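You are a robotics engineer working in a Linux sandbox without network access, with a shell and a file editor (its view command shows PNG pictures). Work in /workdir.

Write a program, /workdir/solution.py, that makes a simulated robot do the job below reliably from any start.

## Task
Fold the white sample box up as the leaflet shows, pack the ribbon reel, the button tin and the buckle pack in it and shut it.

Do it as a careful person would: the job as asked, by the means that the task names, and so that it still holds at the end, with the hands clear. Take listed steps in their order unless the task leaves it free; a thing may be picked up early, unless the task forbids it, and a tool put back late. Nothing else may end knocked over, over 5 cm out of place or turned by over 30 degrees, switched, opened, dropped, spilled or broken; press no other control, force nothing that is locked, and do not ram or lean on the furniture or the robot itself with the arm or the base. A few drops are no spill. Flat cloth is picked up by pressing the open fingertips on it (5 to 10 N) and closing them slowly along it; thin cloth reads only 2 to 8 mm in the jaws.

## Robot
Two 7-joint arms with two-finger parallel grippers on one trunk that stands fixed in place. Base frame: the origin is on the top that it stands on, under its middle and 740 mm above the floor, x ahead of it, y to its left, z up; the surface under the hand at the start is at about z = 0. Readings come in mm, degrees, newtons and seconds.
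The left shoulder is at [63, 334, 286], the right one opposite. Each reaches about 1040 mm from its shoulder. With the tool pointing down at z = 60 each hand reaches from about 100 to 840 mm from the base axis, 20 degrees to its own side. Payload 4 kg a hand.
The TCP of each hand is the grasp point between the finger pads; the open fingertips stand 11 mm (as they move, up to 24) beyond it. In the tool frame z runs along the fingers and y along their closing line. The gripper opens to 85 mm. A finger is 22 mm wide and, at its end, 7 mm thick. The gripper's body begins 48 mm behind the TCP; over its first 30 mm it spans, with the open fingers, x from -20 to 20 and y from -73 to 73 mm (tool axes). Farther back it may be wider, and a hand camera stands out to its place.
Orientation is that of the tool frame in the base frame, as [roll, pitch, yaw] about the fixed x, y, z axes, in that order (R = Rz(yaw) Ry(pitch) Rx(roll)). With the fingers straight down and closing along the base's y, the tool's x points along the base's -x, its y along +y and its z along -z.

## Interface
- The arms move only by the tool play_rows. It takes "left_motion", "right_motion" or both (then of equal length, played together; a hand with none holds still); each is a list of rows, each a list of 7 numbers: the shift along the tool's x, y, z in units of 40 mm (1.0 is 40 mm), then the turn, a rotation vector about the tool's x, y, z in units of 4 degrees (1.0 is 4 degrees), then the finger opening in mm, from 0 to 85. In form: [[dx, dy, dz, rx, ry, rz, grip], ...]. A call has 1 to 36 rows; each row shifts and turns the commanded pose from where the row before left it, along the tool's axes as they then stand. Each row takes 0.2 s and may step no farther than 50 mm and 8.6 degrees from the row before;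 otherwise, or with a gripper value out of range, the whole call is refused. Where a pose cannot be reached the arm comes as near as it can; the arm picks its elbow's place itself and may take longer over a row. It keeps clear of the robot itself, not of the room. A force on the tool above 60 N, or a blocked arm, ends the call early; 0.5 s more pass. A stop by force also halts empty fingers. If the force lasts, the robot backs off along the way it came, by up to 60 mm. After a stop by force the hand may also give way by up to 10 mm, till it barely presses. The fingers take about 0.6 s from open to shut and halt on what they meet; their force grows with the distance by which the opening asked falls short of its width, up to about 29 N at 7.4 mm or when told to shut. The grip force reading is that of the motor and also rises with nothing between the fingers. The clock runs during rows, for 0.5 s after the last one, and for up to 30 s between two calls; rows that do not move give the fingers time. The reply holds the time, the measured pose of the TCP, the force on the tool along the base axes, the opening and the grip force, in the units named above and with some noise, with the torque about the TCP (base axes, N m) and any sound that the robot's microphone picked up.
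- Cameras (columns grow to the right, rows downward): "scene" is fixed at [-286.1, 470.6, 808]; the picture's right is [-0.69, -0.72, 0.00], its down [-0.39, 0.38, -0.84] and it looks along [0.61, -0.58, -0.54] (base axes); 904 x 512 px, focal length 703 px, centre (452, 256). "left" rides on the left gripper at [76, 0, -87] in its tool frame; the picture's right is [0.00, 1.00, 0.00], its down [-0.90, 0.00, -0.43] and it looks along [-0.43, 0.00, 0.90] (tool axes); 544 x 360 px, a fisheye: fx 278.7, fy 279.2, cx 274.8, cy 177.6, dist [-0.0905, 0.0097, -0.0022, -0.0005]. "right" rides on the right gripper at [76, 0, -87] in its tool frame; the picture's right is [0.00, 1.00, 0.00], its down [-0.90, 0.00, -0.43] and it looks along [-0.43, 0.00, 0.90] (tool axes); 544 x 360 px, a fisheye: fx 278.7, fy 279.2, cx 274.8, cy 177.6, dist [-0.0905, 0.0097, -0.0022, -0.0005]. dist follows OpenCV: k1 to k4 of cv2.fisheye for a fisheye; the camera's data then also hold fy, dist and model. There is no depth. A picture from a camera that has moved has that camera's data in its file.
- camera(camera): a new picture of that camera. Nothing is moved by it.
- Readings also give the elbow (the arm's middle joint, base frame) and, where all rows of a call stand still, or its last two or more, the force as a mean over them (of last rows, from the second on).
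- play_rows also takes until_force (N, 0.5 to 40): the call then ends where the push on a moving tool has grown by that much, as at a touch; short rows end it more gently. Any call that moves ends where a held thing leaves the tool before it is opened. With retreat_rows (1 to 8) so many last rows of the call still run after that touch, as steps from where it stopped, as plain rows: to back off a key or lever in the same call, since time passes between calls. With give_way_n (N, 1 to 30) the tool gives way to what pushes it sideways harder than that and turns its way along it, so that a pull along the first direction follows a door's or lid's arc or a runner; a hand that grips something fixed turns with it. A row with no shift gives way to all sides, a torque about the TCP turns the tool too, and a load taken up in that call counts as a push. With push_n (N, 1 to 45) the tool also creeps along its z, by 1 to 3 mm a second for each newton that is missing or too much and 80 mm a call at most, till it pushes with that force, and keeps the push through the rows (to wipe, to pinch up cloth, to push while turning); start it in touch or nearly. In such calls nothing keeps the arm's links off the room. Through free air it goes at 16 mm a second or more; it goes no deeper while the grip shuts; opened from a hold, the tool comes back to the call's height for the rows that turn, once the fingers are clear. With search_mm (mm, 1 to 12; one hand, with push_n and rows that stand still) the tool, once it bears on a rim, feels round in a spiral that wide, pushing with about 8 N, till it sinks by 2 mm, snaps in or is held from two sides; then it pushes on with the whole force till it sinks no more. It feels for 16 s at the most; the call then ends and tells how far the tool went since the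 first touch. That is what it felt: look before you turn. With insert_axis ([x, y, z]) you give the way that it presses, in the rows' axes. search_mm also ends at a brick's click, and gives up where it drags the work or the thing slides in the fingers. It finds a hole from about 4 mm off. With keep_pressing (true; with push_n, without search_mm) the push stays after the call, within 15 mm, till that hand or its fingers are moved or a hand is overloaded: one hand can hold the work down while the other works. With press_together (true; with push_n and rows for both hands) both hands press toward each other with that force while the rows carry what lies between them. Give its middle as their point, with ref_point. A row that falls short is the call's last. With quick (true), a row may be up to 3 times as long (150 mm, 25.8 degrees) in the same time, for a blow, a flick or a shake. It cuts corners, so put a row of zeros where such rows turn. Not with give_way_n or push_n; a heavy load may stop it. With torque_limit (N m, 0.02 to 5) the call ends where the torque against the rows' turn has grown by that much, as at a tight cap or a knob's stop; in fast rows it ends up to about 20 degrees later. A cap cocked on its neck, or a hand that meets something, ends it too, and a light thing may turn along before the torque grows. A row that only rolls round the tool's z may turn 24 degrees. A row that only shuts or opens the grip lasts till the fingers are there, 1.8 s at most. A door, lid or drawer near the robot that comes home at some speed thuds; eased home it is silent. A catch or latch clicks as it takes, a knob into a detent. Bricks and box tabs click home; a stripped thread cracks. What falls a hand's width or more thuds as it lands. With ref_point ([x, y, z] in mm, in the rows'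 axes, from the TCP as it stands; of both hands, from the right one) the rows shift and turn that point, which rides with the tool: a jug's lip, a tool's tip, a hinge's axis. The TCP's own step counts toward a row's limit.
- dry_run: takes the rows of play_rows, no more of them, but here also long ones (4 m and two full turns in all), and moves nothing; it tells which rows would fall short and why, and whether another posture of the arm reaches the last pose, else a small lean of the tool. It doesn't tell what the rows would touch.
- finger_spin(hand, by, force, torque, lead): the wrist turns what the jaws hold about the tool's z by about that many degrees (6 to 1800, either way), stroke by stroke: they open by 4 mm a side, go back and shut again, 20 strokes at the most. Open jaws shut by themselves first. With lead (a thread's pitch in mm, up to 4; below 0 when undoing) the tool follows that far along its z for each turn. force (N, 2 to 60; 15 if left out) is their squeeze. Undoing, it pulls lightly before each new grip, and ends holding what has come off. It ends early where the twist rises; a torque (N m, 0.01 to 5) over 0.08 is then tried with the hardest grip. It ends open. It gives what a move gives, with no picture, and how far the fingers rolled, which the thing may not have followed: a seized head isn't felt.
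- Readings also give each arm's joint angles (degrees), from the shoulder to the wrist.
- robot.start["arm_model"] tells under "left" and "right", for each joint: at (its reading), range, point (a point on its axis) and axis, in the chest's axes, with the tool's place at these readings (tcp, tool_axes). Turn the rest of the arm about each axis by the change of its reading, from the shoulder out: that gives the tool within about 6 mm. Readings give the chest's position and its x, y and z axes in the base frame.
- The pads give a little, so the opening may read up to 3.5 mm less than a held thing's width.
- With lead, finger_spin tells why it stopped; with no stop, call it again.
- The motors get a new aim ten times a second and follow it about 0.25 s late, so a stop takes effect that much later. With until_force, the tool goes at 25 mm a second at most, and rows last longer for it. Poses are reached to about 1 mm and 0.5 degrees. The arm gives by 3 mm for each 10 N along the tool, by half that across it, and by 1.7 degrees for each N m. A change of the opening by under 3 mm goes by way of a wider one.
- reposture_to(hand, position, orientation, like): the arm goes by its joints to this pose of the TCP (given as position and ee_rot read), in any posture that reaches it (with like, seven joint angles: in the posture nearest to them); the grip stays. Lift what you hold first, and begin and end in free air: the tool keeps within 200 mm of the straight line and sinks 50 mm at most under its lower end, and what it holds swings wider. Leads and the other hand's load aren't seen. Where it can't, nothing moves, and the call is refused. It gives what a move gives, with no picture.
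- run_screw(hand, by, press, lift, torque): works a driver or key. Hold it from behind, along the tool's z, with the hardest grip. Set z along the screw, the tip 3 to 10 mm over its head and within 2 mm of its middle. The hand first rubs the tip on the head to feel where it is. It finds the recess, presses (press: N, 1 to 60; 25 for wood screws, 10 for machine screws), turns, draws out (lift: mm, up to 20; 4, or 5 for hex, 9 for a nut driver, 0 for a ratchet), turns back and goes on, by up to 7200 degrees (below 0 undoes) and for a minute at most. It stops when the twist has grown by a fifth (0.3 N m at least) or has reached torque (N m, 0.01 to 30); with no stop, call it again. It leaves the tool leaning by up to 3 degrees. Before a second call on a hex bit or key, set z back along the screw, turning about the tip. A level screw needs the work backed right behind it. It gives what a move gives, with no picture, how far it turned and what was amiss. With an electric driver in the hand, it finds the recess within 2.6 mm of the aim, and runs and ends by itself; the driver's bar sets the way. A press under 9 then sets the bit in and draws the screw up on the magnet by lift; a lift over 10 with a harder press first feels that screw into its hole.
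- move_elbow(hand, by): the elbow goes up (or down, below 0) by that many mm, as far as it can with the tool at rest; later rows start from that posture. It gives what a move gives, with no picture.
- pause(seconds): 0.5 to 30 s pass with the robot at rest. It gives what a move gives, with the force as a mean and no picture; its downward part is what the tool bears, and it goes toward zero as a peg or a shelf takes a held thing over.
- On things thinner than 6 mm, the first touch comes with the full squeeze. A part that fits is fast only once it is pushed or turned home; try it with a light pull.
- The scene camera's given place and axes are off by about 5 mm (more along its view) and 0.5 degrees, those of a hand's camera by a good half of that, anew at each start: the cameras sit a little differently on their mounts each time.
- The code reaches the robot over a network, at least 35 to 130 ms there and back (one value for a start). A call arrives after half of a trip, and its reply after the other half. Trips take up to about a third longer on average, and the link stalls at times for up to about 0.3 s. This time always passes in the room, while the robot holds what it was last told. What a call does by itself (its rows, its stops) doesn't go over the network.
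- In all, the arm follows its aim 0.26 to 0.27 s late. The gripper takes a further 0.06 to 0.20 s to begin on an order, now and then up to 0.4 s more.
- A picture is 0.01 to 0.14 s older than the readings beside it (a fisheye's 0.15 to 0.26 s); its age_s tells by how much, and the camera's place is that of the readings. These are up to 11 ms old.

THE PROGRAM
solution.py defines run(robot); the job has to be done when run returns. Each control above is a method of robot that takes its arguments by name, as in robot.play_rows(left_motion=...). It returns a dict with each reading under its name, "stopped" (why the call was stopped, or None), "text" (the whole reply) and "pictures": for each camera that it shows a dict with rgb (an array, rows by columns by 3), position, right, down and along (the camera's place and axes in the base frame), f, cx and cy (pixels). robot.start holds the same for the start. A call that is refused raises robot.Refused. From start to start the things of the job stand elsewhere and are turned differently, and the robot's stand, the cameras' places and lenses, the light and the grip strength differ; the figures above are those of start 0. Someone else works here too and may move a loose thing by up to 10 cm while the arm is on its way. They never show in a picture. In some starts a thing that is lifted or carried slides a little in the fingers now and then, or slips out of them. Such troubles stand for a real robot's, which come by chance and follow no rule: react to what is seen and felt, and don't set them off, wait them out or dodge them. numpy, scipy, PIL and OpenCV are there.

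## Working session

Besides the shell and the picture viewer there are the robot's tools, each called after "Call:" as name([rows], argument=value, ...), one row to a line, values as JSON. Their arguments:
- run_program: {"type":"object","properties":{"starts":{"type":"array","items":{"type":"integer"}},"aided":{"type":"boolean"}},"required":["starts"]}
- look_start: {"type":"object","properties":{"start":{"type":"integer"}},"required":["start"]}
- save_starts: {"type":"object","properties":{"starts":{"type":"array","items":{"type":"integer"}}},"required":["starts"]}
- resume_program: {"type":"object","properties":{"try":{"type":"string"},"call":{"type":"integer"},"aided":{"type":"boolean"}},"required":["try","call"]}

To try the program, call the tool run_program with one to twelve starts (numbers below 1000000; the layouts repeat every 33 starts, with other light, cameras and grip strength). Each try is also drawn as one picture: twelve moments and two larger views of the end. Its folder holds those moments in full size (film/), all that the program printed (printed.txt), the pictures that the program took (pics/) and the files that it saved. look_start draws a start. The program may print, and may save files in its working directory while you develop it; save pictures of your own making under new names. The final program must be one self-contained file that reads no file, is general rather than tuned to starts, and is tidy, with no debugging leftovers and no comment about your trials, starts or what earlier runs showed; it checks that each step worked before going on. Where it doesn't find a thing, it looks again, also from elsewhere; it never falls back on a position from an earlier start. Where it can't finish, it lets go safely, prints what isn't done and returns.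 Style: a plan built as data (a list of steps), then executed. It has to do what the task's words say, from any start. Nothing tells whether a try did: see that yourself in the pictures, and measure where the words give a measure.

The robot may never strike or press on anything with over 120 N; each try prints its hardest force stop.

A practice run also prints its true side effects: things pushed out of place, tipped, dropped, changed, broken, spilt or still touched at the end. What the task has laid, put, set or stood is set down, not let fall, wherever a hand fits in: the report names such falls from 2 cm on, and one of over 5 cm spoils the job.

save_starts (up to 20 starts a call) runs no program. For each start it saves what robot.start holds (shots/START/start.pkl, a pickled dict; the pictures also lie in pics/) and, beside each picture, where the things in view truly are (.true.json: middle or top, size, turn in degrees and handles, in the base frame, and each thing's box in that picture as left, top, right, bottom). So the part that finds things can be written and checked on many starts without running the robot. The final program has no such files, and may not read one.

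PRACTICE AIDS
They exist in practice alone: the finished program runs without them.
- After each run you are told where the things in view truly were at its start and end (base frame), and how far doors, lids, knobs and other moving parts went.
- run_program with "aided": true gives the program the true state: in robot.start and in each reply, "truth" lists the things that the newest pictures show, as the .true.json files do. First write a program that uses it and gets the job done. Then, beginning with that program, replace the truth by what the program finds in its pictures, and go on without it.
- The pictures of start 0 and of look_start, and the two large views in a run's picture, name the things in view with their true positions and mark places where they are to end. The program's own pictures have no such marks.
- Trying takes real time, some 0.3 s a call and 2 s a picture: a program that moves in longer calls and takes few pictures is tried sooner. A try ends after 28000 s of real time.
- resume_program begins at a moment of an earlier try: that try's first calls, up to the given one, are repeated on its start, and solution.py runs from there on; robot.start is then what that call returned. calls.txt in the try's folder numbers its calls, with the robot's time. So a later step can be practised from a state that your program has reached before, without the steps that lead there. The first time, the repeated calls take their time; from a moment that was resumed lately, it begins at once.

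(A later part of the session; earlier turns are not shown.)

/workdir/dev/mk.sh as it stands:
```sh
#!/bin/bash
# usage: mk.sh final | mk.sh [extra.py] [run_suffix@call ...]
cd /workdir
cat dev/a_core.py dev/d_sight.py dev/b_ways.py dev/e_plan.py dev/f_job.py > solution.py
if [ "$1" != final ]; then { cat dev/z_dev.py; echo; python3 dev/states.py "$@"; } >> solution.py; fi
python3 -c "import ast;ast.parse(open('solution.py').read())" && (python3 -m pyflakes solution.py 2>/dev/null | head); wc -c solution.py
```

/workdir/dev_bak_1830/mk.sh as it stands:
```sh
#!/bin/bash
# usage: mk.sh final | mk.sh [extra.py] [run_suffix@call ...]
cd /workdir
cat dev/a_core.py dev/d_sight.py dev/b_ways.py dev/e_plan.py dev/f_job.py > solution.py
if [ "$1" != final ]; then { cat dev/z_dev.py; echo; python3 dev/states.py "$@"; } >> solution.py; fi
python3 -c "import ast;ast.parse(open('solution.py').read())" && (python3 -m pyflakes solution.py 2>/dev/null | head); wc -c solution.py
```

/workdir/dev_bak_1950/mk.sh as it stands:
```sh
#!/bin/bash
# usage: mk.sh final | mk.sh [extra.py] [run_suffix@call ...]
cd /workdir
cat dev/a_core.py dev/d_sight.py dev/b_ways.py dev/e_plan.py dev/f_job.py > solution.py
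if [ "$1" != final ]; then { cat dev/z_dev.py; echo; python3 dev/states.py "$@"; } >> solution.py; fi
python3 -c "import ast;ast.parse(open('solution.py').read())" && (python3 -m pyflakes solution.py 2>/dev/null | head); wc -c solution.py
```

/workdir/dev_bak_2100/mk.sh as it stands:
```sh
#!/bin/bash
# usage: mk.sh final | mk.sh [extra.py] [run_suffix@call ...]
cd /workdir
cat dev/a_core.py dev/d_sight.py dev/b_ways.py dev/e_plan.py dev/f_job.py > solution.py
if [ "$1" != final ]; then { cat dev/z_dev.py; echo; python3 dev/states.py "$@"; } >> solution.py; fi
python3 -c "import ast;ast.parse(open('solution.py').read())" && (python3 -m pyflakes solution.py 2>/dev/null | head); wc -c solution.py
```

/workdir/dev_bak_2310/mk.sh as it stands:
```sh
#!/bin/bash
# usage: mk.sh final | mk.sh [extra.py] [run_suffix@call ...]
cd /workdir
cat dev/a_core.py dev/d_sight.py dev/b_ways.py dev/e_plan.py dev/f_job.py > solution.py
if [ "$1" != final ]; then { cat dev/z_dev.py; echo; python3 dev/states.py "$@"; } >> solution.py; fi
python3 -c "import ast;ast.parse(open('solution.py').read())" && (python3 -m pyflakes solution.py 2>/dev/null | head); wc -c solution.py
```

```bash
cd /workdir; ls runs | tail -3; grep -n "self.toward(Y) < 4.5" dev/f_job.py; grep -n "def push_up" dev/f_job.py; cat dev/d_sight.py
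```

```text
094_start113
095_start113
096_start131
427:            if arms.reply[hand + "_finger_gap"] > 11.5 or arms.force(hand) @ self.toward(Y) < 4.5:
456:    def push_up(self, step, force):


# ---------------------------------------------------------------- seeing

CAMERAS = HANDS + ("scene",)


class View:
    """A picture as planes of lightness and colour; what the robot itself hides is NaN in them."""

    def __init__(self, camera, data, balls):
        self.camera = camera
        self.position = vec(*data["position"])
        self.axes = np.array([data[key] for key in ("right", "down", "along")])
        self.focal, self.centre = vec(data["f"], data.get("fy", data["f"])), vec(data["cx"], data["cy"])
        self.lens = data.get("dist")
        rgb = data["rgb"].astype(np.float32)
        red, green, blue = np.log(cv2.GaussianBlur(rgb, (0, 0), 1.2) + 4).transpose(2, 0, 1)
        self.light = np.log(cv2.GaussianBlur(rgb, (0, 0), 0.6).mean(2) + 4)
        self.green, self.warm, self.red = green - 0.58 * red - 0.42 * blue, red - blue, red - green
        self.plain = (np.maximum(red, green) < np.log(246)) & (self.light > np.log(60)) & (self.warm < 0.48)
        self.rays = self.cast_rays()
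        self.hidden = self.covered(balls)
        self.light[self.hidden] = np.nan
        self.planes = {}

    def bent(self, angle):
        """How far from the middle, in focal lengths, a ray at this angle to the axis lands."""
        if self.lens is None:
            return np.tan(np.minimum(angle, 1.4))
        return angle * np.polyval([*self.lens[::-1], 1], np.minimum(angle, 1.3) ** 2)

    def cast_rays(self):
        """The directions of every third pixel."""
        height, width = self.light.shape
        flat = (np.mgrid[1:height:3, 1:width:3][::-1].transpose(1, 2, 0) - self.centre) / self.focal
        angles = np.linspace(0, 1.3, 200)
        angle = np.interp(np.linalg.norm(flat, axis=2), self.bent(angles), angles)[..., None]
        return np.dstack([np.sin(angle) * unit(flat + 1e-9), np.cos(angle)]) @ self.axes

    def in_full(self, mask):
        return cv2.resize(mask.astype(np.uint8), self.light.shape[::-1], interpolation=cv2.INTER_NEAREST) > 0

    def covered(self, balls):
        to = balls[:, :3] - self.position
        grazing = (to ** 2).sum(1) - balls[:, 3] ** 2
        apart = grazing > 45 ** 2
        return self.in_full((self.rays @ to[apart].T > np.sqrt(grazing[apart])).any(2) | (self.rays @ self.axes[2] < cos(59)))

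    def bare_table(self, room):
        """The pixels that would show the table if the box were not there."""
        heights = np.arange(0, min(self.position[2], 280), 35)
        points = self.position + np.multiply.outer(heights - self.position[2], self.rays / np.minimum(self.rays[..., 2:], -1e-3))
        return self.in_full((room.on_table(points[0]) > 8) & (room.look_up(room.space, points) > 15).all(0)) & ~self.hidden

    def project(self, points, error=np.zeros(6)):
        """Pixels of points; error is the shift and turn of the camera on its mount."""
        q = ((points - self.position) @ self.axes.T - error[:3]) @ turn(error[3:])
        off_axis = np.hypot(q[..., :1], q[..., 1:2]) + 1e-9
        return self.centre + self.focal * q[..., :2] / off_axis * self.bent(np.arctan2(off_axis, q[..., 2:]))

    @staticmethod
    def read(plane, pixels):
        return cv2.remap(plane, pixels.astype(np.float32), None, cv2.INTER_LINEAR, borderValue=np.nan)


def mean_seen(values):
    return np.nansum(values, 0) / np.maximum(np.isfinite(values).sum(0), 1)


def level_grid(middle, cells, step, z=0.0):
    """Points (x, y, 3) of a level square with so many cells each way from its middle."""
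    grid = np.mgrid[-cells:cells + 1, -cells:cells + 1, :1][..., 0].transpose(1, 2, 0) * float(step)
    return grid + vec(middle[0], middle[1], z)


def match(evidence, points, weights, middle, span, yaws, step):
    """The pose within span of middle at which the weighted points gather the most evidence, and how much."""
    cells, rim = int(span / step), int(np.hypot(points[:, 0], points[:, 1]).max() / step) + 1
    scores = np.zeros((len(yaws), 2 * cells + 1, 2 * cells + 1))
    for z in np.unique(points[:, 2]):
        layer = evidence(level_grid(middle, cells + rim, step, z)).astype(np.float32)
        here = points[:, 2] == z
        for score, yaw in zip(scores, yaws):
            kernel = np.zeros((2 * rim + 1, 2 * rim + 1), np.float32)
            np.add.at(kernel, tuple(np.round(points[here] @ spin(yaw).T / step).astype(int).T[:2] + rim), weights[here])
            score += cv2.matchTemplate(layer, kernel, cv2.TM_CCORR)
    k, i, j = np.unravel_index(scores.argmax(), scores.shape)
    return vec(middle[0] + (i - cells) * step, middle[1] + (j - cells) * step, yaws[k]), scores.max()


def pattern(outlines, band, step, z=0.0, depth=None):
    """Points in a flat shape (to some depth) that weigh 1 in all, and points round it that weigh -1."""
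    grid = level_grid((0, 0), int((max(abs(o).max() for o in outlines) + band) / step) + 1, step, z)
    filled = ndimage.binary_closing(np.any([inside(o, grid) for o in outlines], 0))
    core = filled & (ndimage.distance_transform_edt(filled) * step <= (depth or np.inf))
    ring = ~filled & (ndimage.distance_transform_edt(~filled) * step <= band)
    return grid[core | ring], (core / core.sum() - ring / ring.sum())[core | ring]


THINGS = {"ribbon reel": disc(52), "button tin": disc(50), "buckle pack": oblong(42, 75)}
COLOURED = {"ribbon reel": [disc(43)], "button tin": [disc(50)],
            "buckle pack": [oblong(42, 20) + vec(0, y) for y in (-27.5, 27.5)]}
CREASES = [name for name in PANELS if name != "floor"]


def card_rim(step=7):
    """For each panel, points along its edge as cut and the direction out of the panel at each."""
    rims = {}
    for name, (*_, outline) in PANELS.items():
        corners = np.c_[outline, np.full(len(outline), CARD / 2)]
        points, outward = [], []
        for a, b in zip(corners, np.roll(corners, -1, 0)):
            run = along(a, b, step)[1:-1]
            normal = np.cross(unit(b - a), Z)
            points += [*run]
            outward += [normal * np.sign(normal @ (a - corners.mean(0)))] * len(run)
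        rims[name] = np.array(points), np.array(outward)
    tabs = rims["inner"][0]
    tabs[(tabs[:, 1] == INNER_END) & (abs(abs(tabs[:, 0]) - 53) < 18), 1] -= 2.8
    return rims


RIMS = card_rim()


def pierced(outline, eye, rays):
    """Which of the rays from an eye pass through a panel; all in the panel's own frame."""
    corners = np.c_[outline, np.zeros(len(outline))]
    normals = np.cross(np.roll(corners, -1, 0) - corners, Z)
    normals = np.vstack([normals * np.sign(normals[0] @ (corners[0] - corners.mean(0))), -Z, Z])
    gaps = ((np.vstack([corners, 0 * Z, CARD * Z]) - eye) * normals).sum(1)
    rates = rays @ normals.T + 1e-9
    return np.where(rates < 0, gaps / rates, 0).max(1) < np.where(rates > 0, gaps / rates, np.inf).min(1)


class Sight:
    """Finds things in pictures.  It keeps an estimate, with its spread, of the box's pose, of the angles
    of its creases and of how each camera sits on its mount."""

    def __init__(self):
        self.state = np.zeros(3 + len(CREASES) + 6 * len(CAMERAS))
        self.spread = np.diag(np.r_[np.full(3 + len(CREASES), 0.2), [1.6, 1.6, 3.6, 0.2, 0.2, 0.25] * 2, 6, 6, 10, 0.6, 0.6, 0.6] ** 2)
        self.table_green, self.room = {}, None

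    @property
    def box(self):
        return self.state[:3].copy()

    @property
    def angles(self):
        return dict(zip(CREASES, self.state[3:]))

    @staticmethod
    def mount(camera):
        return 3 + len(CREASES) + 6 * CAMERAS.index(camera) + np.arange(6)

    def expect(self, index, value, doubt):
        self.state[index] = value
        self.spread[index, :] = self.spread[:, index] = 0
        self.spread[index, index] = np.square(doubt)

    def expect_box(self, pose, doubt):
        self.expect([0, 1, 2], pose, vec(doubt, doubt, doubt / 3))

    def expect_angle(self, name, angle, doubt):
        self.expect(3 + CREASES.index(name), angle, doubt)

    def learn_table_colour(self, views):
        """For each camera: the table is the greenest of the large, dull areas."""
        for camera in CAMERAS:
            green = np.concatenate([v.green[v.plain & ~v.hidden] for v in views if v.camera == camera])
            counts, edges = np.histogram(green, 200, (-0.1, 0.1))
            counts = ndimage.gaussian_filter1d(counts.astype(float), 2)
            peaks = np.flatnonzero((counts == ndimage.maximum_filter1d(counts, 9)) & (counts > 0.2 * counts.max()))
            self.table_green[camera] = edges[peaks[-1]]

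    def plane(self, view, kind):
        """How much each pixel looks like a kind of thing."""
        if kind not in view.planes:
            view.planes[kind] = np.where(view.hidden, np.nan, self.likeness(view, kind)).astype(np.float32)
        return view.planes[kind].copy()

    def likeness(self, view, kind):
        tint = view.green - self.table_green[view.camera]
        table = view.plain & (abs(tint) < 0.014) & ~view.hidden
        usual, warmth = (np.median(view.light[table]), np.median(view.warm[table])) if table.sum() > 2000 else (5.0, 0.25)
        table &= view.light < usual + 0.27
        if kind == "table":
            return table
        if kind == "anything":
            return np.ones_like(tint)
        if kind == "coloured":
            return (abs(tint) > 0.07) | (view.warm > warmth + 0.25)
        if kind in ("card", "paper"):
            pale = (view.light > usual + (0.05 if kind == "card" else -0.2)) & (abs(tint) < 0.07)
            return 1.0 * (~table & pale & (view.warm < max(0.42, warmth + 0.2))) - table
        if kind == "covered table":
            signs = [(view.light - usual - 0.28) / 0.04, (-0.011 - tint) / 0.005, (view.warm - warmth - 0.13) / 0.05]
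            return np.clip(np.max(signs, 0), -1, 1) * (view.light > usual - 1) * (view.bare_table(self.room) if self.room else 1)
        if kind == "board":
            value = np.clip((usual - view.light) / 0.3, -0.5, 1) + np.clip(tint / 0.025, -1, 1)
            return np.where((abs(tint) > 0.07) | (view.warm > 0.48), 1, value)
        if kind == "ribbon reel":
            return (view.red > 0.5) & (tint < -0.25) & (view.warm - view.red < 0.25)
        if kind == "button tin":
            return ndimage.binary_fill_holes((tint > 0.075) & (view.red < 0.03) & (abs(view.warm - 0.18) < 0.22))
        return (view.warm < -0.1) & (tint < -0.03)

    def pixels(self, view, points):
        return view.project(points, self.state[self.mount(view.camera)])

    def silhouette(self, view, angles=()):
        """Where the box should be in a view, with some of its creases at other angles."""
        mask = np.zeros(view.light.shape, np.uint8)
        for name, (R, t) in panel_frames({**self.angles, **dict(angles)}).items():
            border = self.pixels(view, place(self.box, BORDERS[name] @ R.T + t))
            cv2.fillPoly(mask, [np.round(border * 8).astype(np.int32)], 1, shift=3)
        return mask

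    def evidence(self, views, kind, at_box=None):
        """A function that tells how much points of the room look like a kind of thing in these views;
        at_box is what the box's own pixels are to count as."""
        planes = [self.plane(view, kind) for view in views]
        for view, plane in zip(views, planes if at_box is not None else []):
            plane[cv2.dilate(self.silhouette(view), np.ones((7, 7), np.uint8)) > view.hidden] = at_box
        return lambda points: mean_seen(np.array([v.read(plane, self.pixels(v, points)) for v, plane in zip(views, planes)]))

    def find_table(self, views):
        """The table's pose, with y toward either long edge."""
        evidence = self.evidence(views, "table")
        pose, _ = match(evidence, *pattern([TABLE], 80, 16), (0, 0), 800, np.arange(0, 180, 2.0), 16)
        return match(evidence, *pattern([TABLE], 24, 6, depth=24), pose, 42, pose[2] + np.arange(-3, 3.1, 0.5), 6)

    def find_leaflet(self, views, table):
        """The pose of the middle of the leaflet's lower edge, with y the way that it leans."""
        points, weights = pattern([oblong(LEAFLET_W, 264)], 33, 11)
        height = np.round((points[:, 1] + 132) / 33) / 9
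        points = points[:, :1] * X + (height + 1 / 18)[:, None] * LEAFLET_TOP
        points[:, 2] = np.maximum(points[:, 2], 0)
        evidence = self.evidence(views, "paper", -1)
        yaws = table[2] + np.r_[np.arange(-48, 49, 6), np.arange(132, 229, 6)]
        pose, _ = match(evidence, points, weights, table, 500, yaws, 12)
        return match(evidence, points, weights, pose, 25, pose[2] + np.arange(-6, 6.1, 1.5), 5)

    def find_blank(self, views, table):
        outlines = [panel[3] for panel in PANELS.values()]
        evidence = self.evidence(views, "card")
        pose, _ = match(evidence, *pattern(outlines, 24, 8, depth=40), table, 600, np.arange(0, 360, 4.0), 8)
        return match(evidence, *pattern(outlines, 12, 3, depth=12), pose, 24, pose[2] + np.arange(-4, 4.1), 3)

    def find_thing(self, views, name, middle, span, base, by_colour=True):
        """The pose of a trimming that rests at the height base, told by its colour or else by its outline."""
        evidence = self.evidence(views, name) if by_colour else self.evidence(views, "covered table", -1)
        outlines, top, round_ = COLOURED[name] if by_colour else [THINGS[name]], base + THING_HEIGHT, len(THINGS[name]) > 4
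        yaws = [0.0] if round_ else np.arange(0, 180, 12.0)
        pose, _ = match(evidence, *pattern(outlines, 20, 4, top), middle, span, yaws, 4)
        yaws = [0.0] if round_ else pose[2] + np.arange(-14, 15, 2)
        pose, score = match(evidence, *pattern(outlines, 8, 1, top - 6), pose, 14, yaws, 1)
        return pose, score if by_colour else score - 0.45

    def find_board(self, views, middle):
        return match(self.evidence(views, "board"), *pattern([BOARD], 12, 3, BOARD_HEIGHT, 18), middle, 120,
                     np.arange(0, 180, 2.0), 3)

    def find_clutter(self, views, table, board):
        """Points of the table where something coloured lies, other than on the board, and unseen ones next to them."""
        grid = place(table, level_grid((0, 0), 125, 6))
        bare, coloured, seen = (self.evidence(views, kind)(grid) for kind in ("table", "coloured", "anything"))
        elsewhere = (oblong_distance(BOARD, unplace(board, grid)) > 25) & (oblong_distance(TABLE, unplace(table, grid)) < 0)
        covered = ndimage.binary_opening((coloured > bare + 0.1) & elsewhere, np.ones((7, 7)))
        return grid[ndimage.binary_dilation(covered, iterations=15, mask=(seen == 0) & elsewhere)]

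    def outline(self, view):
        """Where the box's outline should run in a view: a function of the state that gives its points in
        the box frame, and the direction out of the box at each, in the picture."""
        eye, frames = unplace(self.box, view.position), panel_frames(self.angles)
        faces, ends, owners = [], [], []
        for name, (R, t) in frames.items():
            rim, outward = RIMS[name]
            sight = rim - (eye - t) @ R
            face = rim - CARD / 2 * np.sign(sight[:, 2] * (sight * outward).sum(1))[:, None] * Z
            past = unit(np.cross(sight, np.cross(outward, Z)))
            past *= np.sign((past * outward).sum(1))[:, None]
            faces.append(face)
            ends.append(np.array([face, face + np.cross(outward, Z), face + 0.4 * past]) @ R.T + t)
            owners += [name] * len(rim)
        ends = np.concatenate(ends, 1)
        at, ahead, out = self.pixels(view, place(self.box, ends))
        normal = unit((ahead - at)[:, ::-1] * vec(1, -1) + 1e-9)
        normal *= np.sign((normal * (out - at)).sum(1))[:, None]
        beside = view.read(np.float32(self.silhouette(view)), at[:, None] + vec(-5, -3, 3.5, 6)[:, None] * normal[:, None])
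        which = (beside[:, :2] > 0.5).all(1) & (beside[:, 2:] < 0.5).all(1)
        for name, (R, t) in frames.items():
            which[which] = ~pierced(PANELS[name][3], (eye - t) @ R, (ends[2, which] - eye) @ R)
        faces, owners = np.vstack(faces)[which], np.array(owners)[which]

        def points(state):
            return np.vstack([faces[owners == name] @ R.T + t for name, (R, t) in panel_frames(dict(zip(CREASES, state[3:]))).items()])
        return points, normal[which]

    def search(self, views, span):
        """Moves the estimate, by up to span, to where the outline best parts card from table."""
        planes = [self.plane(view, "covered table") for view in views]
        for step in (span / 12, span / 40):
            offsets = np.mgrid[-12:13, -12:13, -6:7].reshape(3, -1).T * vec(step, step, step / 3)
            poses, score = self.box + offsets, np.zeros(len(offsets))
            for view, plane in zip(views, planes):
                points, normal = self.outline(view)
                if len(normal):
                    at = self.pixels(view, place_each(poses, points(self.state)[::3]))
                    across = (2 + 0.6 * step) * normal[::3]
                    score += np.nansum(view.read(plane, at - across) - view.read(plane, at + across), 1)
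            self.expect_box(poses[score.argmax()], 1.5 * step)

    def favours(self, views, angles, rather_than):
        """From -1 to 1: how much better one set of angles than another explains the views."""
        votes = []
        for view in views:
            sign = self.silhouette(view, angles).astype(int) - self.silhouette(view, rather_than)
            clear = cv2.erode(np.uint8(sign != 0), np.ones((5, 5), np.uint8)) > view.hidden
            votes.append((sign * self.plane(view, "covered table"))[clear])
        votes = np.concatenate(votes)
        return votes.sum() / (np.count_nonzero(votes) + 200)

    def likeliest(self, views, candidates):
        """Of some sets of the creases' angles, the one that best parts card from table; or none, if none is
        clearly better than the estimate."""
        planes = [np.nan_to_num(self.plane(view, "covered table")) for view in views] if candidates else []

        def score(angles):
            return sum(np.vdot(self.silhouette(view, angles), plane) for view, plane in zip(views, planes)) + 100 * (not angles)
        return max([{}, *candidates], key=score)

    def edges(self, view, reach):
        """Measures across the outline for a step in lightness that parts card from table.  Gives the offsets
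        found, how they change with the state, and how many places were in view."""
        points, normal = self.outline(view)
        if not len(normal):
            return np.zeros(0), np.zeros((0, len(self.state))), 0

        def pixels(state):
            return view.project(place(state[:3], points(state)), state[self.mount(view.camera)])
        at = pixels(self.state)
        steps = np.arange(-reach - 5, reach + 5.1, 0.5)
        across = at[:, None] + steps[:, None] * normal[:, None]
        lines = np.exp(view.read(view.light, across[:, 6:-6]))
        seen = np.isfinite(lines).all(1)
        lines = np.nan_to_num(lines, nan=1.0)
        covered = np.nan_to_num(view.read(self.plane(view, "covered table"), across))
        parting = np.clip(ndimage.correlate1d(covered, np.repeat([1, 0, -1], (7, 3, 7)) / 14, 1)[:, 8:-8], 0, 1)
        fall, steps = (lines[:, :-4] - lines[:, 4:]) / lines.max(1, keepdims=True), steps[8:-8]
        merit = np.sqrt(abs(fall)) * np.where(fall > 0, 1, parting) * (0.3 + parting)
        best = (merit * (1 - 0.5 * (steps / (reach + 1)) ** 2))[:, 2:-2].argmax(1) + 2
        peak = np.take_along_axis(fall, best[:, None] + np.arange(-2, 3), 1)
        peak *= np.sign(peak[:, 2:3])
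        _, slope, curve = np.polynomial.polynomial.polyfit(np.linspace(-1, 1, 5), peak.T, 2)
        summit = -slope / np.minimum(2 * curve, -1e-6)
        offset = steps[best] + summit
        good = seen & (peak[:, 2] > 0.05) & (abs(summit) < 0.8) & (lines.min(1) > 40)
        slopes = np.zeros((len(at), len(self.state)))
        for i in np.r_[:3 + len(CREASES), self.mount(view.camera)]:
            slopes[:, i] = ((pixels(self.state + 0.1 * np.eye(len(self.state))[i]) - at) * normal).sum(1) / 0.1
        return offset[good], slopes[good], seen.sum()

    def fit(self, views):
        """Improves the estimate by the box's outline in these views.  Gives the share of the outline that
        agrees with it, and how many places of it were in view."""
        before, belief = self.state.copy(), np.linalg.inv(self.spread)
        for reach, scale in ((10, 4.0), (6, 2.0), (4, 1.0), (3, 0.7)):
            offsets, slopes, counts = zip(*[self.edges(view, reach) for view in views])
            offsets, slopes, change = np.concatenate(offsets), np.vstack(slopes), np.zeros(len(before))
            for _ in range(6):
                misfit = offsets - slopes @ change
                weighted = slopes.T / (1 + (misfit / scale) ** 2) ** 2 / (2.5 * scale) ** 2
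                knowledge = belief + weighted @ slopes
                change = np.linalg.solve(knowledge, weighted @ offsets + belief @ (before - self.state))
            self.state += change
        self.spread = np.linalg.inv(knowledge)
        return (abs(misfit) < 1.5).sum() / max(sum(counts), 1), sum(counts)
```

```bash
cd /workdir; cp -r dev dev_bak_2355; dev/mk.sh final; python3 -m pyflakes solution.py; grep -n "truth\|DEV\|open(" solution.py; sed -n '/def push_up/,/def shut/p' solution.py
```

```text
104677 solution.py
    def push_up(self, step, force):
        """Gets a hand in under the open lid and pushes the back wall upright, against its ears."""
        arms = self.arms
        hand, way = self.begin(step, force)
        arms.move(hand, self.run_of(way, "near", "lift"), step=25)
        if arms.play(hand, self.run_of(way, "under"), step=25, until_force=7):
            raise Trouble("the lid's edge catches on the hand")
        arms.move(hand, self.run_of(way, "up"), step=25)
        if arms.force(other(hand))[2] < 6:
            raise Trouble("the box has slipped from under the holding hand")
        return hand, way

    def stand_up(self, step):
        self.let_set(*self.push_up(step, 25), step, 4)
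    def shut(self, step):
python3.13: No module named pyflakes
```

Call:
run_program(starts=[200,201,202,203,204,205,206,207,208,209,210,211], aided=false)

```text
start 200: the program ran to its end; ended at 889 s after 571 calls; force stops 0; side effects: none; picture: runs/097_start200/film.png
truly, at the start (base frame, mm): white sample box middle [184.0, 99.0, 2.0], turned -10.0 degrees; ribbon reel middle [252.0, -173.0, 19.0], turned 81.0 degrees; white sample box inside top [184.0, 101.0, 3.0], turned -10.0 degrees; button tin middle [168.0, -160.0, 18.0], turned 81.0 degrees; buckle pack middle [72.0, -145.0, 18.0], turned 81.0 degrees; white sample box right back ear middle [324.0, 189.0, 2.0], turned to 0.0 degrees (shut 90.0, open 0.0); white sample box right side middle [305.0, 78.0, 2.0], turned to 0.0 degrees (shut 90.0, open 0.0); white sample box right lid wing middle [333.0, 299.0, 2.0], turned to 0.0 degrees (shut 90.0, open 0.0); white sample box right front ear middle [285.0, -32.0, 2.0], turned to -0.0 degrees (shut 90.0, open 0.0); white sample box back wall middle [203.0, 210.0, 2.0], turned to -0.0 degrees (shut 90.0, open 0.0); white sample box lid middle [222.0, 315.0, 2.0], turned to 0.0 degrees (shut 90.0, open 0.0); white sample box front wall middle [165.0, -11.0, 2.0], turned to -0.0 degrees (shut 90.0, open 0.0); white sample box wall top middle [160.0, -40.0, 2.0], turned to -0.0 degrees (shut 90.0, open 0.0); trimmings board middle [159.0, -158.0, 5.0], turned 81.0 degrees; white sample box inner wall middle [155.0, -68.0, 2.0], turned to -0.0 degrees (shut 90.0, open 0.0); white sample box lid flap middle [239.0, 416.0, 2.0], turned to 0.0 degrees (shut 90.0, open 0.0)
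truly, at the end (base frame, mm): white sample box right side middle [194.0, 7.0, 27.0], turned to 90.0 degrees (shut 90.0, open 0.0); white sample box right lid wing middle [201.0, 12.0, 29.0], turned to 96.9 degrees (shut 90.0, open 0.0); white sample box back wall middle [313.0, 63.0, 27.0], turned to 87.7 degrees (shut 90.0, open 0.0); white sample box lid middle [238.0, 94.0, 49.0], turned to 94.6 degrees (shut 90.0, open 0.0); white sample box left lid wing middle [270.0, 177.0, 29.0], turned to 97.3 degrees (shut 90.0, open 0.0); white sample box wall top middle [155.0, 129.0, 52.0], turned to 93.0 degrees (shut 90.0, open 0.0); white sample box left side middle [269.0, 185.0, 27.0], turned to 90.1 degrees (shut 90.0, open 0.0); white sample box inner wall middle [158.0, 127.0, 27.0], turned to 86.2 degrees (shut 90.0, open 0.0); white sample box front wall middle [152.0, 130.0, 27.0], turned to 89.5 degrees (shut 90.0, open 0.0); white sample box lid flap middle [162.0, 125.0, 25.0], turned to 85.1 degrees (shut 90.0, open 0.0); trimmings board middle [159.0, -158.0, 5.0], turned 81.0 degrees; sample box leaflet middle [-187.0, 118.0, 133.0], turned 83.0 degrees
truly, parts that move: white sample box right back ear turns from 90 (shut) to 0 (open) degrees: 0 at the start, -75 to 156.4 on the way, 89.5 at the end; white sample box right side turns from 90 (shut) to 0 (open) degrees: 0 at the start, 0 to 159.9 on the way, 90 at the end; white sample box right lid wing turns from 90 (shut) to 0 (open) degrees: 0 at the start, 0 to 167.3 on the way, 96.9 at the end; white sample box right front ear turns from 90 (shut) to 0 (open) degrees: -0 at the start, -75.1 to 144.8 on the way, 89.6 at the end; white sample box back wall turns from 90 (shut) to 0 (open) degrees: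 -0 at the start, -0.4 to 90.5 on the way, 87.7 at the end; white sample box lid turns from 90 (shut) to 0 (open) degrees: 0 at the start, -3.9 to 94.6 on the way, 94.6 at the end; white sample box front wall turns from 90 (shut) to 0 (open) degrees: -0 at the start, -0 to 90.7 on the way, 89.5 at the end; white sample box wall top turns from 90 (shut) to 0 (open) degrees: -0 at the start, -0 to 97 on the way, 93 at the end
The box is folded, packed and shut.

start 201: the program ran to its end; ended at 972 s after 641 calls; force stops 0; side effects: none; picture: runs/097_start201/film.png
truly, at the start (base frame, mm): white sample box middle [295.0, 423.0, 2.0], turned 140.0 degrees; ribbon reel middle [529.0, 639.0, 19.0], turned -120.0 degrees; white sample box inside top [294.0, 422.0, 3.0], turned 140.0 degrees; button tin middle [602.0, 596.0, 18.0], turned -120.0 degrees; buckle pack middle [687.0, 546.0, 18.0], turned -120.0 degrees; white sample box inner wall middle [404.0, 552.0, 2.0], turned to -0.0 degrees (shut 90.0, open 0.0); white sample box wall top middle [386.0, 531.0, 2.0], turned to -0.0 degrees (shut 90.0, open 0.0); sample box leaflet middle [533.0, 175.0, 133.0], turned -138.0 degrees; trimmings board middle [611.0, 591.0, 5.0], turned -120.0 degrees; white sample box front wall middle [368.0, 509.0, 2.0], turned to -0.0 degrees (shut 90.0, open 0.0); white sample box left front ear middle [461.0, 430.0, 2.0], turned to -0.0 degrees (shut 90.0, open 0.0); white sample box left lid wing middle [237.0, 181.0, 2.0], turned to 0.0 degrees (shut 90.0, open 0.0); white sample box right front ear middle [274.0, 588.0, 2.0], turned to -0.0 degrees (shut 90.0, open 0.0); white sample box left back ear middle [316.0, 259.0, 2.0], turned to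 0.0 degrees (shut 90.0, open 0.0); white sample box left side middle [388.0, 344.0, 2.0], turned to 0.0 degrees (shut 90.0, open 0.0); white sample box right side middle [202.0, 502.0, 2.0], turned to 0.0 degrees (shut 90.0, open 0.0)
truly, at the end (base frame, mm): white sample box middle [488.0, 186.0, 2.0], turned 134.0 degrees; white sample box wall top middle [548.0, 245.0, 53.0], turned to 90.6 degrees (shut 90.0, open 0.0); white sample box front wall middle [550.0, 247.0, 27.0], turned to 89.4 degrees (shut 90.0, open 0.0); white sample box inner wall middle [545.0, 242.0, 27.0], turned to 88.6 degrees (shut 90.0, open 0.0); white sample box lid middle [483.0, 181.0, 49.0], turned to 94.6 degrees (shut 90.0, open 0.0); white sample box right side middle [421.0, 255.0, 27.0], turned to 90.0 degrees (shut 90.0, open 0.0); white sample box left side middle [556.0, 117.0, 27.0], turned to 90.0 degrees (shut 90.0, open 0.0); sample box leaflet middle [688.0, 47.0, 133.0], turned -135.0 degrees; white sample box back wall middle [426.0, 125.0, 27.0], turned to 87.7 degrees (shut 90.0, open 0.0); trimmings board middle [611.0, 591.0, 5.0], turned -120.0 degrees
truly, parts that move: white sample box inner wall turns from 90 (shut) to 0 (open) degrees: -0 at the start, -1.6 to 108.6 on the way, 88.6 at the end; white sample box wall top turns from 90 (shut) to 0 (open) degrees: -0 at the start, -0 to 97 on the way, 90.6 at the end; white sample box front wall turns from 90 (shut) to 0 (open) degrees: -0 at the start, -0 to 91 on the way, 89.4 at the end; white sample box left front ear turns from 90 (shut) to 0 (open) degrees: -0 at the start, -74 to 146 on the way, 89.6 at the end; white sample box left lid wing turns from 90 (shut) to 0 (open) degrees: 0 at the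 start, 0 to 169.2 on the way, 98.4 at the end; white sample box right front ear turns from 90 (shut) to 0 (open) degrees: -0 at the start, -74.7 to 146.5 on the way, 89.6 at the end; white sample box left back ear turns from 90 (shut) to 0 (open) degrees: 0 at the start, -74 to 154.1 on the way, 89.5 at the end; white sample box left side turns from 90 (shut) to 0 (open) degrees: 0 at the start, 0 to 159.6 on the way, 90 at the end
The box is folded, packed and shut.

start 202: the program ran to its end; ended at 817 s after 592 calls; force stops 0; side effects: none; picture: runs/097_start202/film.png
truly, at the start (base frame, mm): white sample box middle [331.0, 439.0, 2.0], turned 144.0 degrees; ribbon reel middle [553.0, 717.0, 19.0], turned -131.0 degrees; white sample box inside top [330.0, 438.0, 3.0], turned 144.0 degrees; button tin middle [618.0, 661.0, 18.0], turned -131.0 degrees; buckle pack middle [692.0, 597.0, 18.0], turned -131.0 degrees; sample box leaflet middle [545.0, 176.0, 133.0], turned -145.0 degrees; white sample box left lid wing middle [290.0, 193.0, 2.0], turned to 0.0 degrees (shut 90.0, open 0.0); white sample box front wall middle [398.0, 530.0, 2.0], turned to -0.0 degrees (shut 90.0, open 0.0); white sample box wall top middle [415.0, 553.0, 2.0], turned to -0.0 degrees (shut 90.0, open 0.0); white sample box inner wall middle [431.0, 576.0, 2.0], turned to -0.0 degrees (shut 90.0, open 0.0); white sample box left front ear middle [496.0, 458.0, 2.0], turned to -0.0 degrees (shut 90.0, open 0.0); white sample box left side middle [430.0, 367.0, 2.0], turned to 0.0 degrees (shut 90.0, open 0.0); white sample box right front ear middle [299.0, 602.0, 2.0], turned to -0.0 degrees (shut 90.0, open 0.0); white sample box right side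 middle [233.0, 511.0, 2.0], turned to 0.0 degrees (shut 90.0, open 0.0); white sample box left back ear middle [364.0, 277.0, 2.0], turned to 0.0 degrees (shut 90.0, open 0.0); white sample box back wall middle [265.0, 349.0, 2.0], turned to -0.0 degrees (shut 90.0, open 0.0)
truly, at the end (base frame, mm): white sample box middle [267.0, 282.0, 2.0], turned -27.0 degrees; white sample box back wall middle [306.0, 360.0, 27.0], turned to 87.7 degrees (shut 90.0, open 0.0); white sample box lid middle [270.0, 288.0, 49.0], turned to 94.6 degrees (shut 90.0, open 0.0); white sample box wall top middle [230.0, 207.0, 52.0], turned to 93.1 degrees (shut 90.0, open 0.0); white sample box front wall middle [228.0, 204.0, 27.0], turned to 89.5 degrees (shut 90.0, open 0.0); white sample box left side middle [181.0, 325.0, 27.0], turned to 90.3 degrees (shut 90.0, open 0.0); white sample box right side middle [353.0, 239.0, 27.0], turned to 90.9 degrees (shut 90.0, open 0.0); white sample box inner wall middle [231.0, 210.0, 27.0], turned to 86.1 degrees (shut 90.0, open 0.0); sample box leaflet middle [545.0, 176.0, 133.0], turned -145.0 degrees; checked neckerchief middle [228.0, -255.0, 21.0]
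truly, parts that move: white sample box left lid wing turns from 90 (shut) to 0 (open) degrees: 0 at the start, 0 to 168.2 on the way, 97.8 at the end; white sample box front wall turns from 90 (shut) to 0 (open) degrees: -0 at the start, -0.1 to 91.7 on the way, 89.5 at the end; white sample box wall top turns from 90 (shut) to 0 (open) degrees: -0 at the start, -0 to 97.3 on the way, 93.1 at the end; white sample box inner wall turns from 90 (shut) to 0 (open) degrees: -0 at the start, -1.6 to 107.6 on the way, 86.1 at the end; white sample box left front ear turns from 90 (shut) to 0 (open) degrees: -0 at the start, -70.2 to 146.3 on the way, 89.6 at the end; white sample box left side turns from 90 (shut) to 0 (open) degrees: 0 at the start, 0 to 158.4 on the way, 90.3 at the end; white sample box right front ear turns from 90 (shut) to 0 (open) degrees: -0 at the start, -78 to 143.1 on the way, 89.6 at the end; white sample box right side turns from 90 (shut) to 0 (open) degrees: 0 at the start, 0 to 160.8 on the way, 90.9 at the end
The box is folded, packed and shut.

start 203: the program ran to its end; ended at 957 s after 644 calls; force stops 0; side effects: none; picture: runs/097_start203/film.png
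truly, at the start (base frame, mm): white sample box middle [321.0, 434.0, 2.0], turned 105.0 degrees; ribbon reel middle [478.0, 697.0, 19.0], turned -135.0 degrees; white sample box inside top [319.0, 434.0, 3.0], turned 105.0 degrees; button tin middle [538.0, 637.0, 18.0], turned -135.0 degrees; buckle pack middle [607.0, 568.0, 18.0], turned -135.0 degrees; sample box leaflet middle [553.0, 112.0, 133.0], turned -121.0 degrees; white sample box front wall middle [429.0, 463.0, 2.0], turned to -0.0 degrees (shut 90.0, open 0.0); white sample box wall top middle [457.0, 470.0, 2.0], turned to -0.0 degrees (shut 90.0, open 0.0); white sample box inner wall middle [485.0, 478.0, 2.0], turned to -0.0 degrees (shut 90.0, open 0.0); white sample box right front ear middle [398.0, 581.0, 2.0], turned to -0.0 degrees (shut 90.0, open 0.0); white sample box left front ear middle [461.0, 345.0, 2.0], turned to -0.0 degrees (shut 90.0, open 0.0); white sample box right side middle [289.0, 552.0, 2.0], turned to 0.0 degrees (shut 90.0, open 0.0); white sample box left side middle [352.0, 316.0, 2.0], turned to 0.0 degrees (shut 90.0, open 0.0); white sample box left back ear middle [244.0, 287.0, 2.0], turned to 0.0 degrees (shut 90.0, open 0.0); trimmings board middle [545.0, 630.0, 5.0], turned -135.0 degrees; white sample box back wall middle [212.0, 405.0, 2.0], turned to -0.0 degrees (shut 90.0, open 0.0)
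truly, at the end (base frame, mm): white sample box back wall middle [348.0, 330.0, 27.0], turned to 87.7 degrees (shut 90.0, open 0.0); white sample box lid middle [313.0, 257.0, 49.0], turned to 94.6 degrees (shut 90.0, open 0.0); white sample box wall top middle [274.0, 175.0, 52.0], turned to 92.7 degrees (shut 90.0, open 0.0); white sample box right side middle [397.0, 209.0, 27.0], turned to 91.4 degrees (shut 90.0, open 0.0); white sample box front wall middle [273.0, 172.0, 27.0], turned to 89.5 degrees (shut 90.0, open 0.0); white sample box inner wall middle [276.0, 179.0, 27.0], turned to 86.4 degrees (shut 90.0, open 0.0); white sample box left side middle [224.0, 292.0, 27.0], turned to 90.2 degrees (shut 90.0, open 0.0); sample box leaflet middle [553.0, 112.0, 133.0], turned -121.0 degrees; trimmings board middle [545.0, 630.0, 5.0], turned -135.0 degrees; checked neckerchief middle [228.0, -255.0, 21.0]
truly, parts that move: white sample box front wall turns from 90 (shut) to 0 (open) degrees: -0 at the start, -0.1 to 92.1 on the way, 89.5 at the end; white sample box wall top turns from 90 (shut) to 0 (open) degrees: -0 at the start, -0 to 96.7 on the way, 92.7 at the end; white sample box inner wall turns from 90 (shut) to 0 (open) degrees: -0 at the start, -1.6 to 107.9 on the way, 86.4 at the end; white sample box right front ear turns from 90 (shut) to 0 (open) degrees: -0 at the start, -73.2 to 142.9 on the way, 89.6 at the end; white sample box left front ear turns from 90 (shut) to 0 (open) degrees: -0 at the start, -72.4 to 146.1 on the way, 89.6 at the end; white sample box right side turns from 90 (shut) to 0 (open) degrees: 0 at the start, 0 to 159.4 on the way, 91.4 at the end; white sample box left side turns from 90 (shut) to 0 (open) degrees: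 0 at the start, 0 to 159.1 on the way, 90.2 at the end; white sample box left back ear turns from 90 (shut) to 0 (open) degrees: 0 at the start, -72.3 to 154.1 on the way, 89.5 at the end
The box is folded, packed and shut.

start 204: the program ran to its end; ended at 419 s after 295 calls; force stops 0; side effects: none; picture: runs/097_start204/film.png
truly, at the start (base frame, mm): white sample box middle [327.0, 454.0, 2.0], turned 103.0 degrees; ribbon reel middle [534.0, 698.0, 19.0], turned -124.0 degrees; white sample box inside top [326.0, 454.0, 3.0], turned 103.0 degrees; button tin middle [604.0, 650.0, 18.0], turned -124.0 degrees; buckle pack middle [685.0, 595.0, 18.0], turned -124.0 degrees; white sample box right back ear middle [191.0, 547.0, 2.0], turned to 0.0 degrees (shut 90.0, open 0.0); sample box leaflet middle [531.0, 201.0, 133.0], turned -137.0 degrees; white sample box right side middle [299.0, 573.0, 2.0], turned to 0.0 degrees (shut 90.0, open 0.0); white sample box right lid wing middle [85.0, 512.0, 2.0], turned to 0.0 degrees (shut 90.0, open 0.0); white sample box back wall middle [218.0, 428.0, 2.0], turned to -0.0 degrees (shut 90.0, open 0.0); white sample box right front ear middle [409.0, 599.0, 2.0], turned to -0.0 degrees (shut 90.0, open 0.0); white sample box lid middle [114.0, 404.0, 2.0], turned to -0.0 degrees (shut 90.0, open 0.0); white sample box lid flap middle [14.0, 380.0, 2.0], turned to 0.0 degrees (shut 90.0, open 0.0); checked neckerchief middle [228.0, -255.0, 21.0]
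truly, at the end (base frame, mm): white sample box middle [304.0, 403.0, 2.0], turned 144.0 degrees; ribbon reel middle [534.0, 698.0, 19.0], turned -124.0 degrees; white sample box inside top [303.0, 401.0, 3.0], turned 144.0 degrees; button tin middle [604.0, 650.0, 18.0], turned -124.0 degrees; buckle pack middle [685.0, 595.0, 18.0], turned -124.0 degrees; white sample box right front ear middle [302.0, 514.0, 28.0], turned to 79.7 degrees (shut 90.0, open 0.0); white sample box right side middle [226.0, 460.0, 27.0], turned to 88.6 degrees (shut 90.0, open 0.0); white sample box left back ear middle [332.0, 249.0, 26.0], turned to -33.1 degrees (shut 90.0, open 0.0); sample box leaflet middle [531.0, 201.0, 133.0], turned -137.0 degrees; white sample box left lid wing middle [262.0, 157.0, 2.0], turned to 0.0 degrees (shut 90.0, open 0.0); white sample box front wall middle [371.0, 493.0, 2.0], turned to 0.1 degrees (shut 90.0, open 0.0); white sample box wall top middle [388.0, 516.0, 2.0], turned to 0.2 degrees (shut 90.0, open 0.0); white sample box inner wall middle [405.0, 539.0, 2.0], turned to -0.0 degrees (shut 90.0, open 0.0); white sample box left front ear middle [411.0, 431.0, 29.0], turned to 83.6 degrees (shut 90.0, open 0.0); white sample box right back ear middle [150.0, 385.0, 27.0], turned to -35.6 degrees (shut 90.0, open 0.0); white sample box left side middle [383.0, 344.0, 27.0], turned to 86.4 degrees (shut 90.0, open 0.0)
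truly, parts that move: white sample box right back ear turns from 90 (shut) to 0 (open) degrees: 0 at the start, -69.3 to 0.1 on the way, -35.6 at the end; white sample box right side turns from 90 (shut) to 0 (open) degrees: 0 at the start, 0 to 158.2 on the way, 88.6 at the end; white sample box right lid wing turns from 90 (shut) to 0 (open) degrees: 0 at the start, 0 to 0.1 on the way, 0.1 at the end; white sample box back wall turns from 90 (shut) to 0 (open) degrees: -0 at the start, -0.2 to 0.5 on the way, 0 at the end; white sample box right front ear turns from 90 (shut) to 0 (open) degrees: -0 at the start, -69.3 to 141.9 on the way, 79.7 at the end; white sample box lid turns from 90 (shut) to 0 (open) degrees: -0 at the start, -0.6 to 0.1 on the way, -0 at the end; white sample box lid flap turns from 90 (shut) to 0 (open) degrees: 0 at the start, 0 to 0 on the way, 0 at the end; white sample box left back ear turns from 90 (shut) to 0 (open) degrees: 0 at the start, -68.2 to 0.4 on the way, -33.1 at the end
Stopped: the right hand was stopped on its way.  Not done: tuck in: left back ear, tuck in: right back ear, curl: front, lock: front, fold: left wing, fold: right wing, fold: flap, swing up: back, stand up: back, pack: ribbon reel, pack: button tin, pack: buckle pack, shut: lid.

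start 205: the program ran to its end; ended at 832 s after 569 calls; force stops 0; side effects: none; picture: runs/097_start205/film.png
truly, at the start (base frame, mm): white sample box middle [299.0, 420.0, 2.0], turned 130.0 degrees; ribbon reel middle [701.0, 564.0, 19.0], turned 29.0 degrees; white sample box inside top [298.0, 419.0, 3.0], turned 130.0 degrees; button tin middle [659.0, 639.0, 18.0], turned 29.0 degrees; buckle pack middle [612.0, 724.0, 18.0], turned 29.0 degrees; sample box leaflet middle [549.0, 117.0, 133.0], turned -123.0 degrees; white sample box front wall middle [385.0, 492.0, 2.0], turned to -0.0 degrees (shut 90.0, open 0.0); white sample box wall top middle [407.0, 511.0, 2.0], turned to -0.0 degrees (shut 90.0, open 0.0); white sample box inner wall middle [429.0, 529.0, 2.0], turned to -0.0 degrees (shut 90.0, open 0.0); white sample box right front ear middle [306.0, 586.0, 2.0], turned to -0.0 degrees (shut 90.0, open 0.0); white sample box left front ear middle [464.0, 399.0, 2.0], turned to -0.0 degrees (shut 90.0, open 0.0); white sample box right side middle [220.0, 513.0, 2.0], turned to 0.0 degrees (shut 90.0, open 0.0); white sample box left side middle [378.0, 327.0, 2.0], turned to 0.0 degrees (shut 90.0, open 0.0); white sample box left lid wing middle [202.0, 191.0, 2.0], turned to 0.0 degrees (shut 90.0, open 0.0); white sample box left back ear middle [293.0, 255.0, 2.0], turned to 0.0 degrees (shut 90.0, open 0.0); white sample box back wall middle [214.0, 347.0, 2.0], turned to -0.0 degrees (shut 90.0, open 0.0)
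truly, at the end (base frame, mm): white sample box wall top middle [277.0, 196.0, 52.0], turned to 93.0 degrees (shut 90.0, open 0.0); white sample box front wall middle [276.0, 193.0, 27.0], turned to 89.5 degrees (shut 90.0, open 0.0); white sample box inner wall middle [279.0, 199.0, 27.0], turned to 86.3 degrees (shut 90.0, open 0.0); white sample box lid flap middle [282.0, 203.0, 25.0], turned to 85.1 degrees (shut 90.0, open 0.0); white sample box lid middle [323.0, 275.0, 49.0], turned to 94.6 degrees (shut 90.0, open 0.0); white sample box left lid wing middle [243.0, 317.0, 29.0], turned to 96.3 degrees (shut 90.0, open 0.0); white sample box left side middle [235.0, 316.0, 27.0], turned to 90.3 degrees (shut 90.0, open 0.0); white sample box right side middle [402.0, 221.0, 27.0], turned to 91.3 degrees (shut 90.0, open 0.0); white sample box back wall middle [363.0, 345.0, 27.0], turned to 87.7 degrees (shut 90.0, open 0.0); sample box leaflet middle [549.0, 117.0, 133.0], turned -123.0 degrees
truly, parts that move: white sample box front wall turns from 90 (shut) to 0 (open) degrees: -0 at the start, -0.1 to 92.6 on the way, 89.5 at the end; white sample box wall top turns from 90 (shut) to 0 (open) degrees: -0 at the start, -0 to 97.7 on the way, 93 at the end; white sample box inner wall turns from 90 (shut) to 0 (open) degrees: -0 at the start, -1.6 to 108.7 on the way, 86.3 at the end; white sample box right front ear turns from 90 (shut) to 0 (open) degrees: -0 at the start, -71.9 to 140.1 on the way, 89.6 at the end; white sample box left front ear turns from 90 (shut) to 0 (open) degrees: -0 at the start, -71.9 to 141.4 on the way, 89.6 at the end; white sample box right side turns from 90 (shut) to 0 (open) degrees: 0 at the start, 0 to 158.9 on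 the way, 91.3 at the end; white sample box left side turns from 90 (shut) to 0 (open) degrees: 0 at the start, 0 to 159 on the way, 90.3 at the end; white sample box left lid wing turns from 90 (shut) to 0 (open) degrees: 0 at the start, 0 to 165.9 on the way, 96.3 at the end
The box is folded, packed and shut.

start 206: the simulator could not run this start; take another

start 207: the program ran to its end; ended at 954 s after 639 calls; force stops 0; side effects: none; picture: runs/097_start207/film.png
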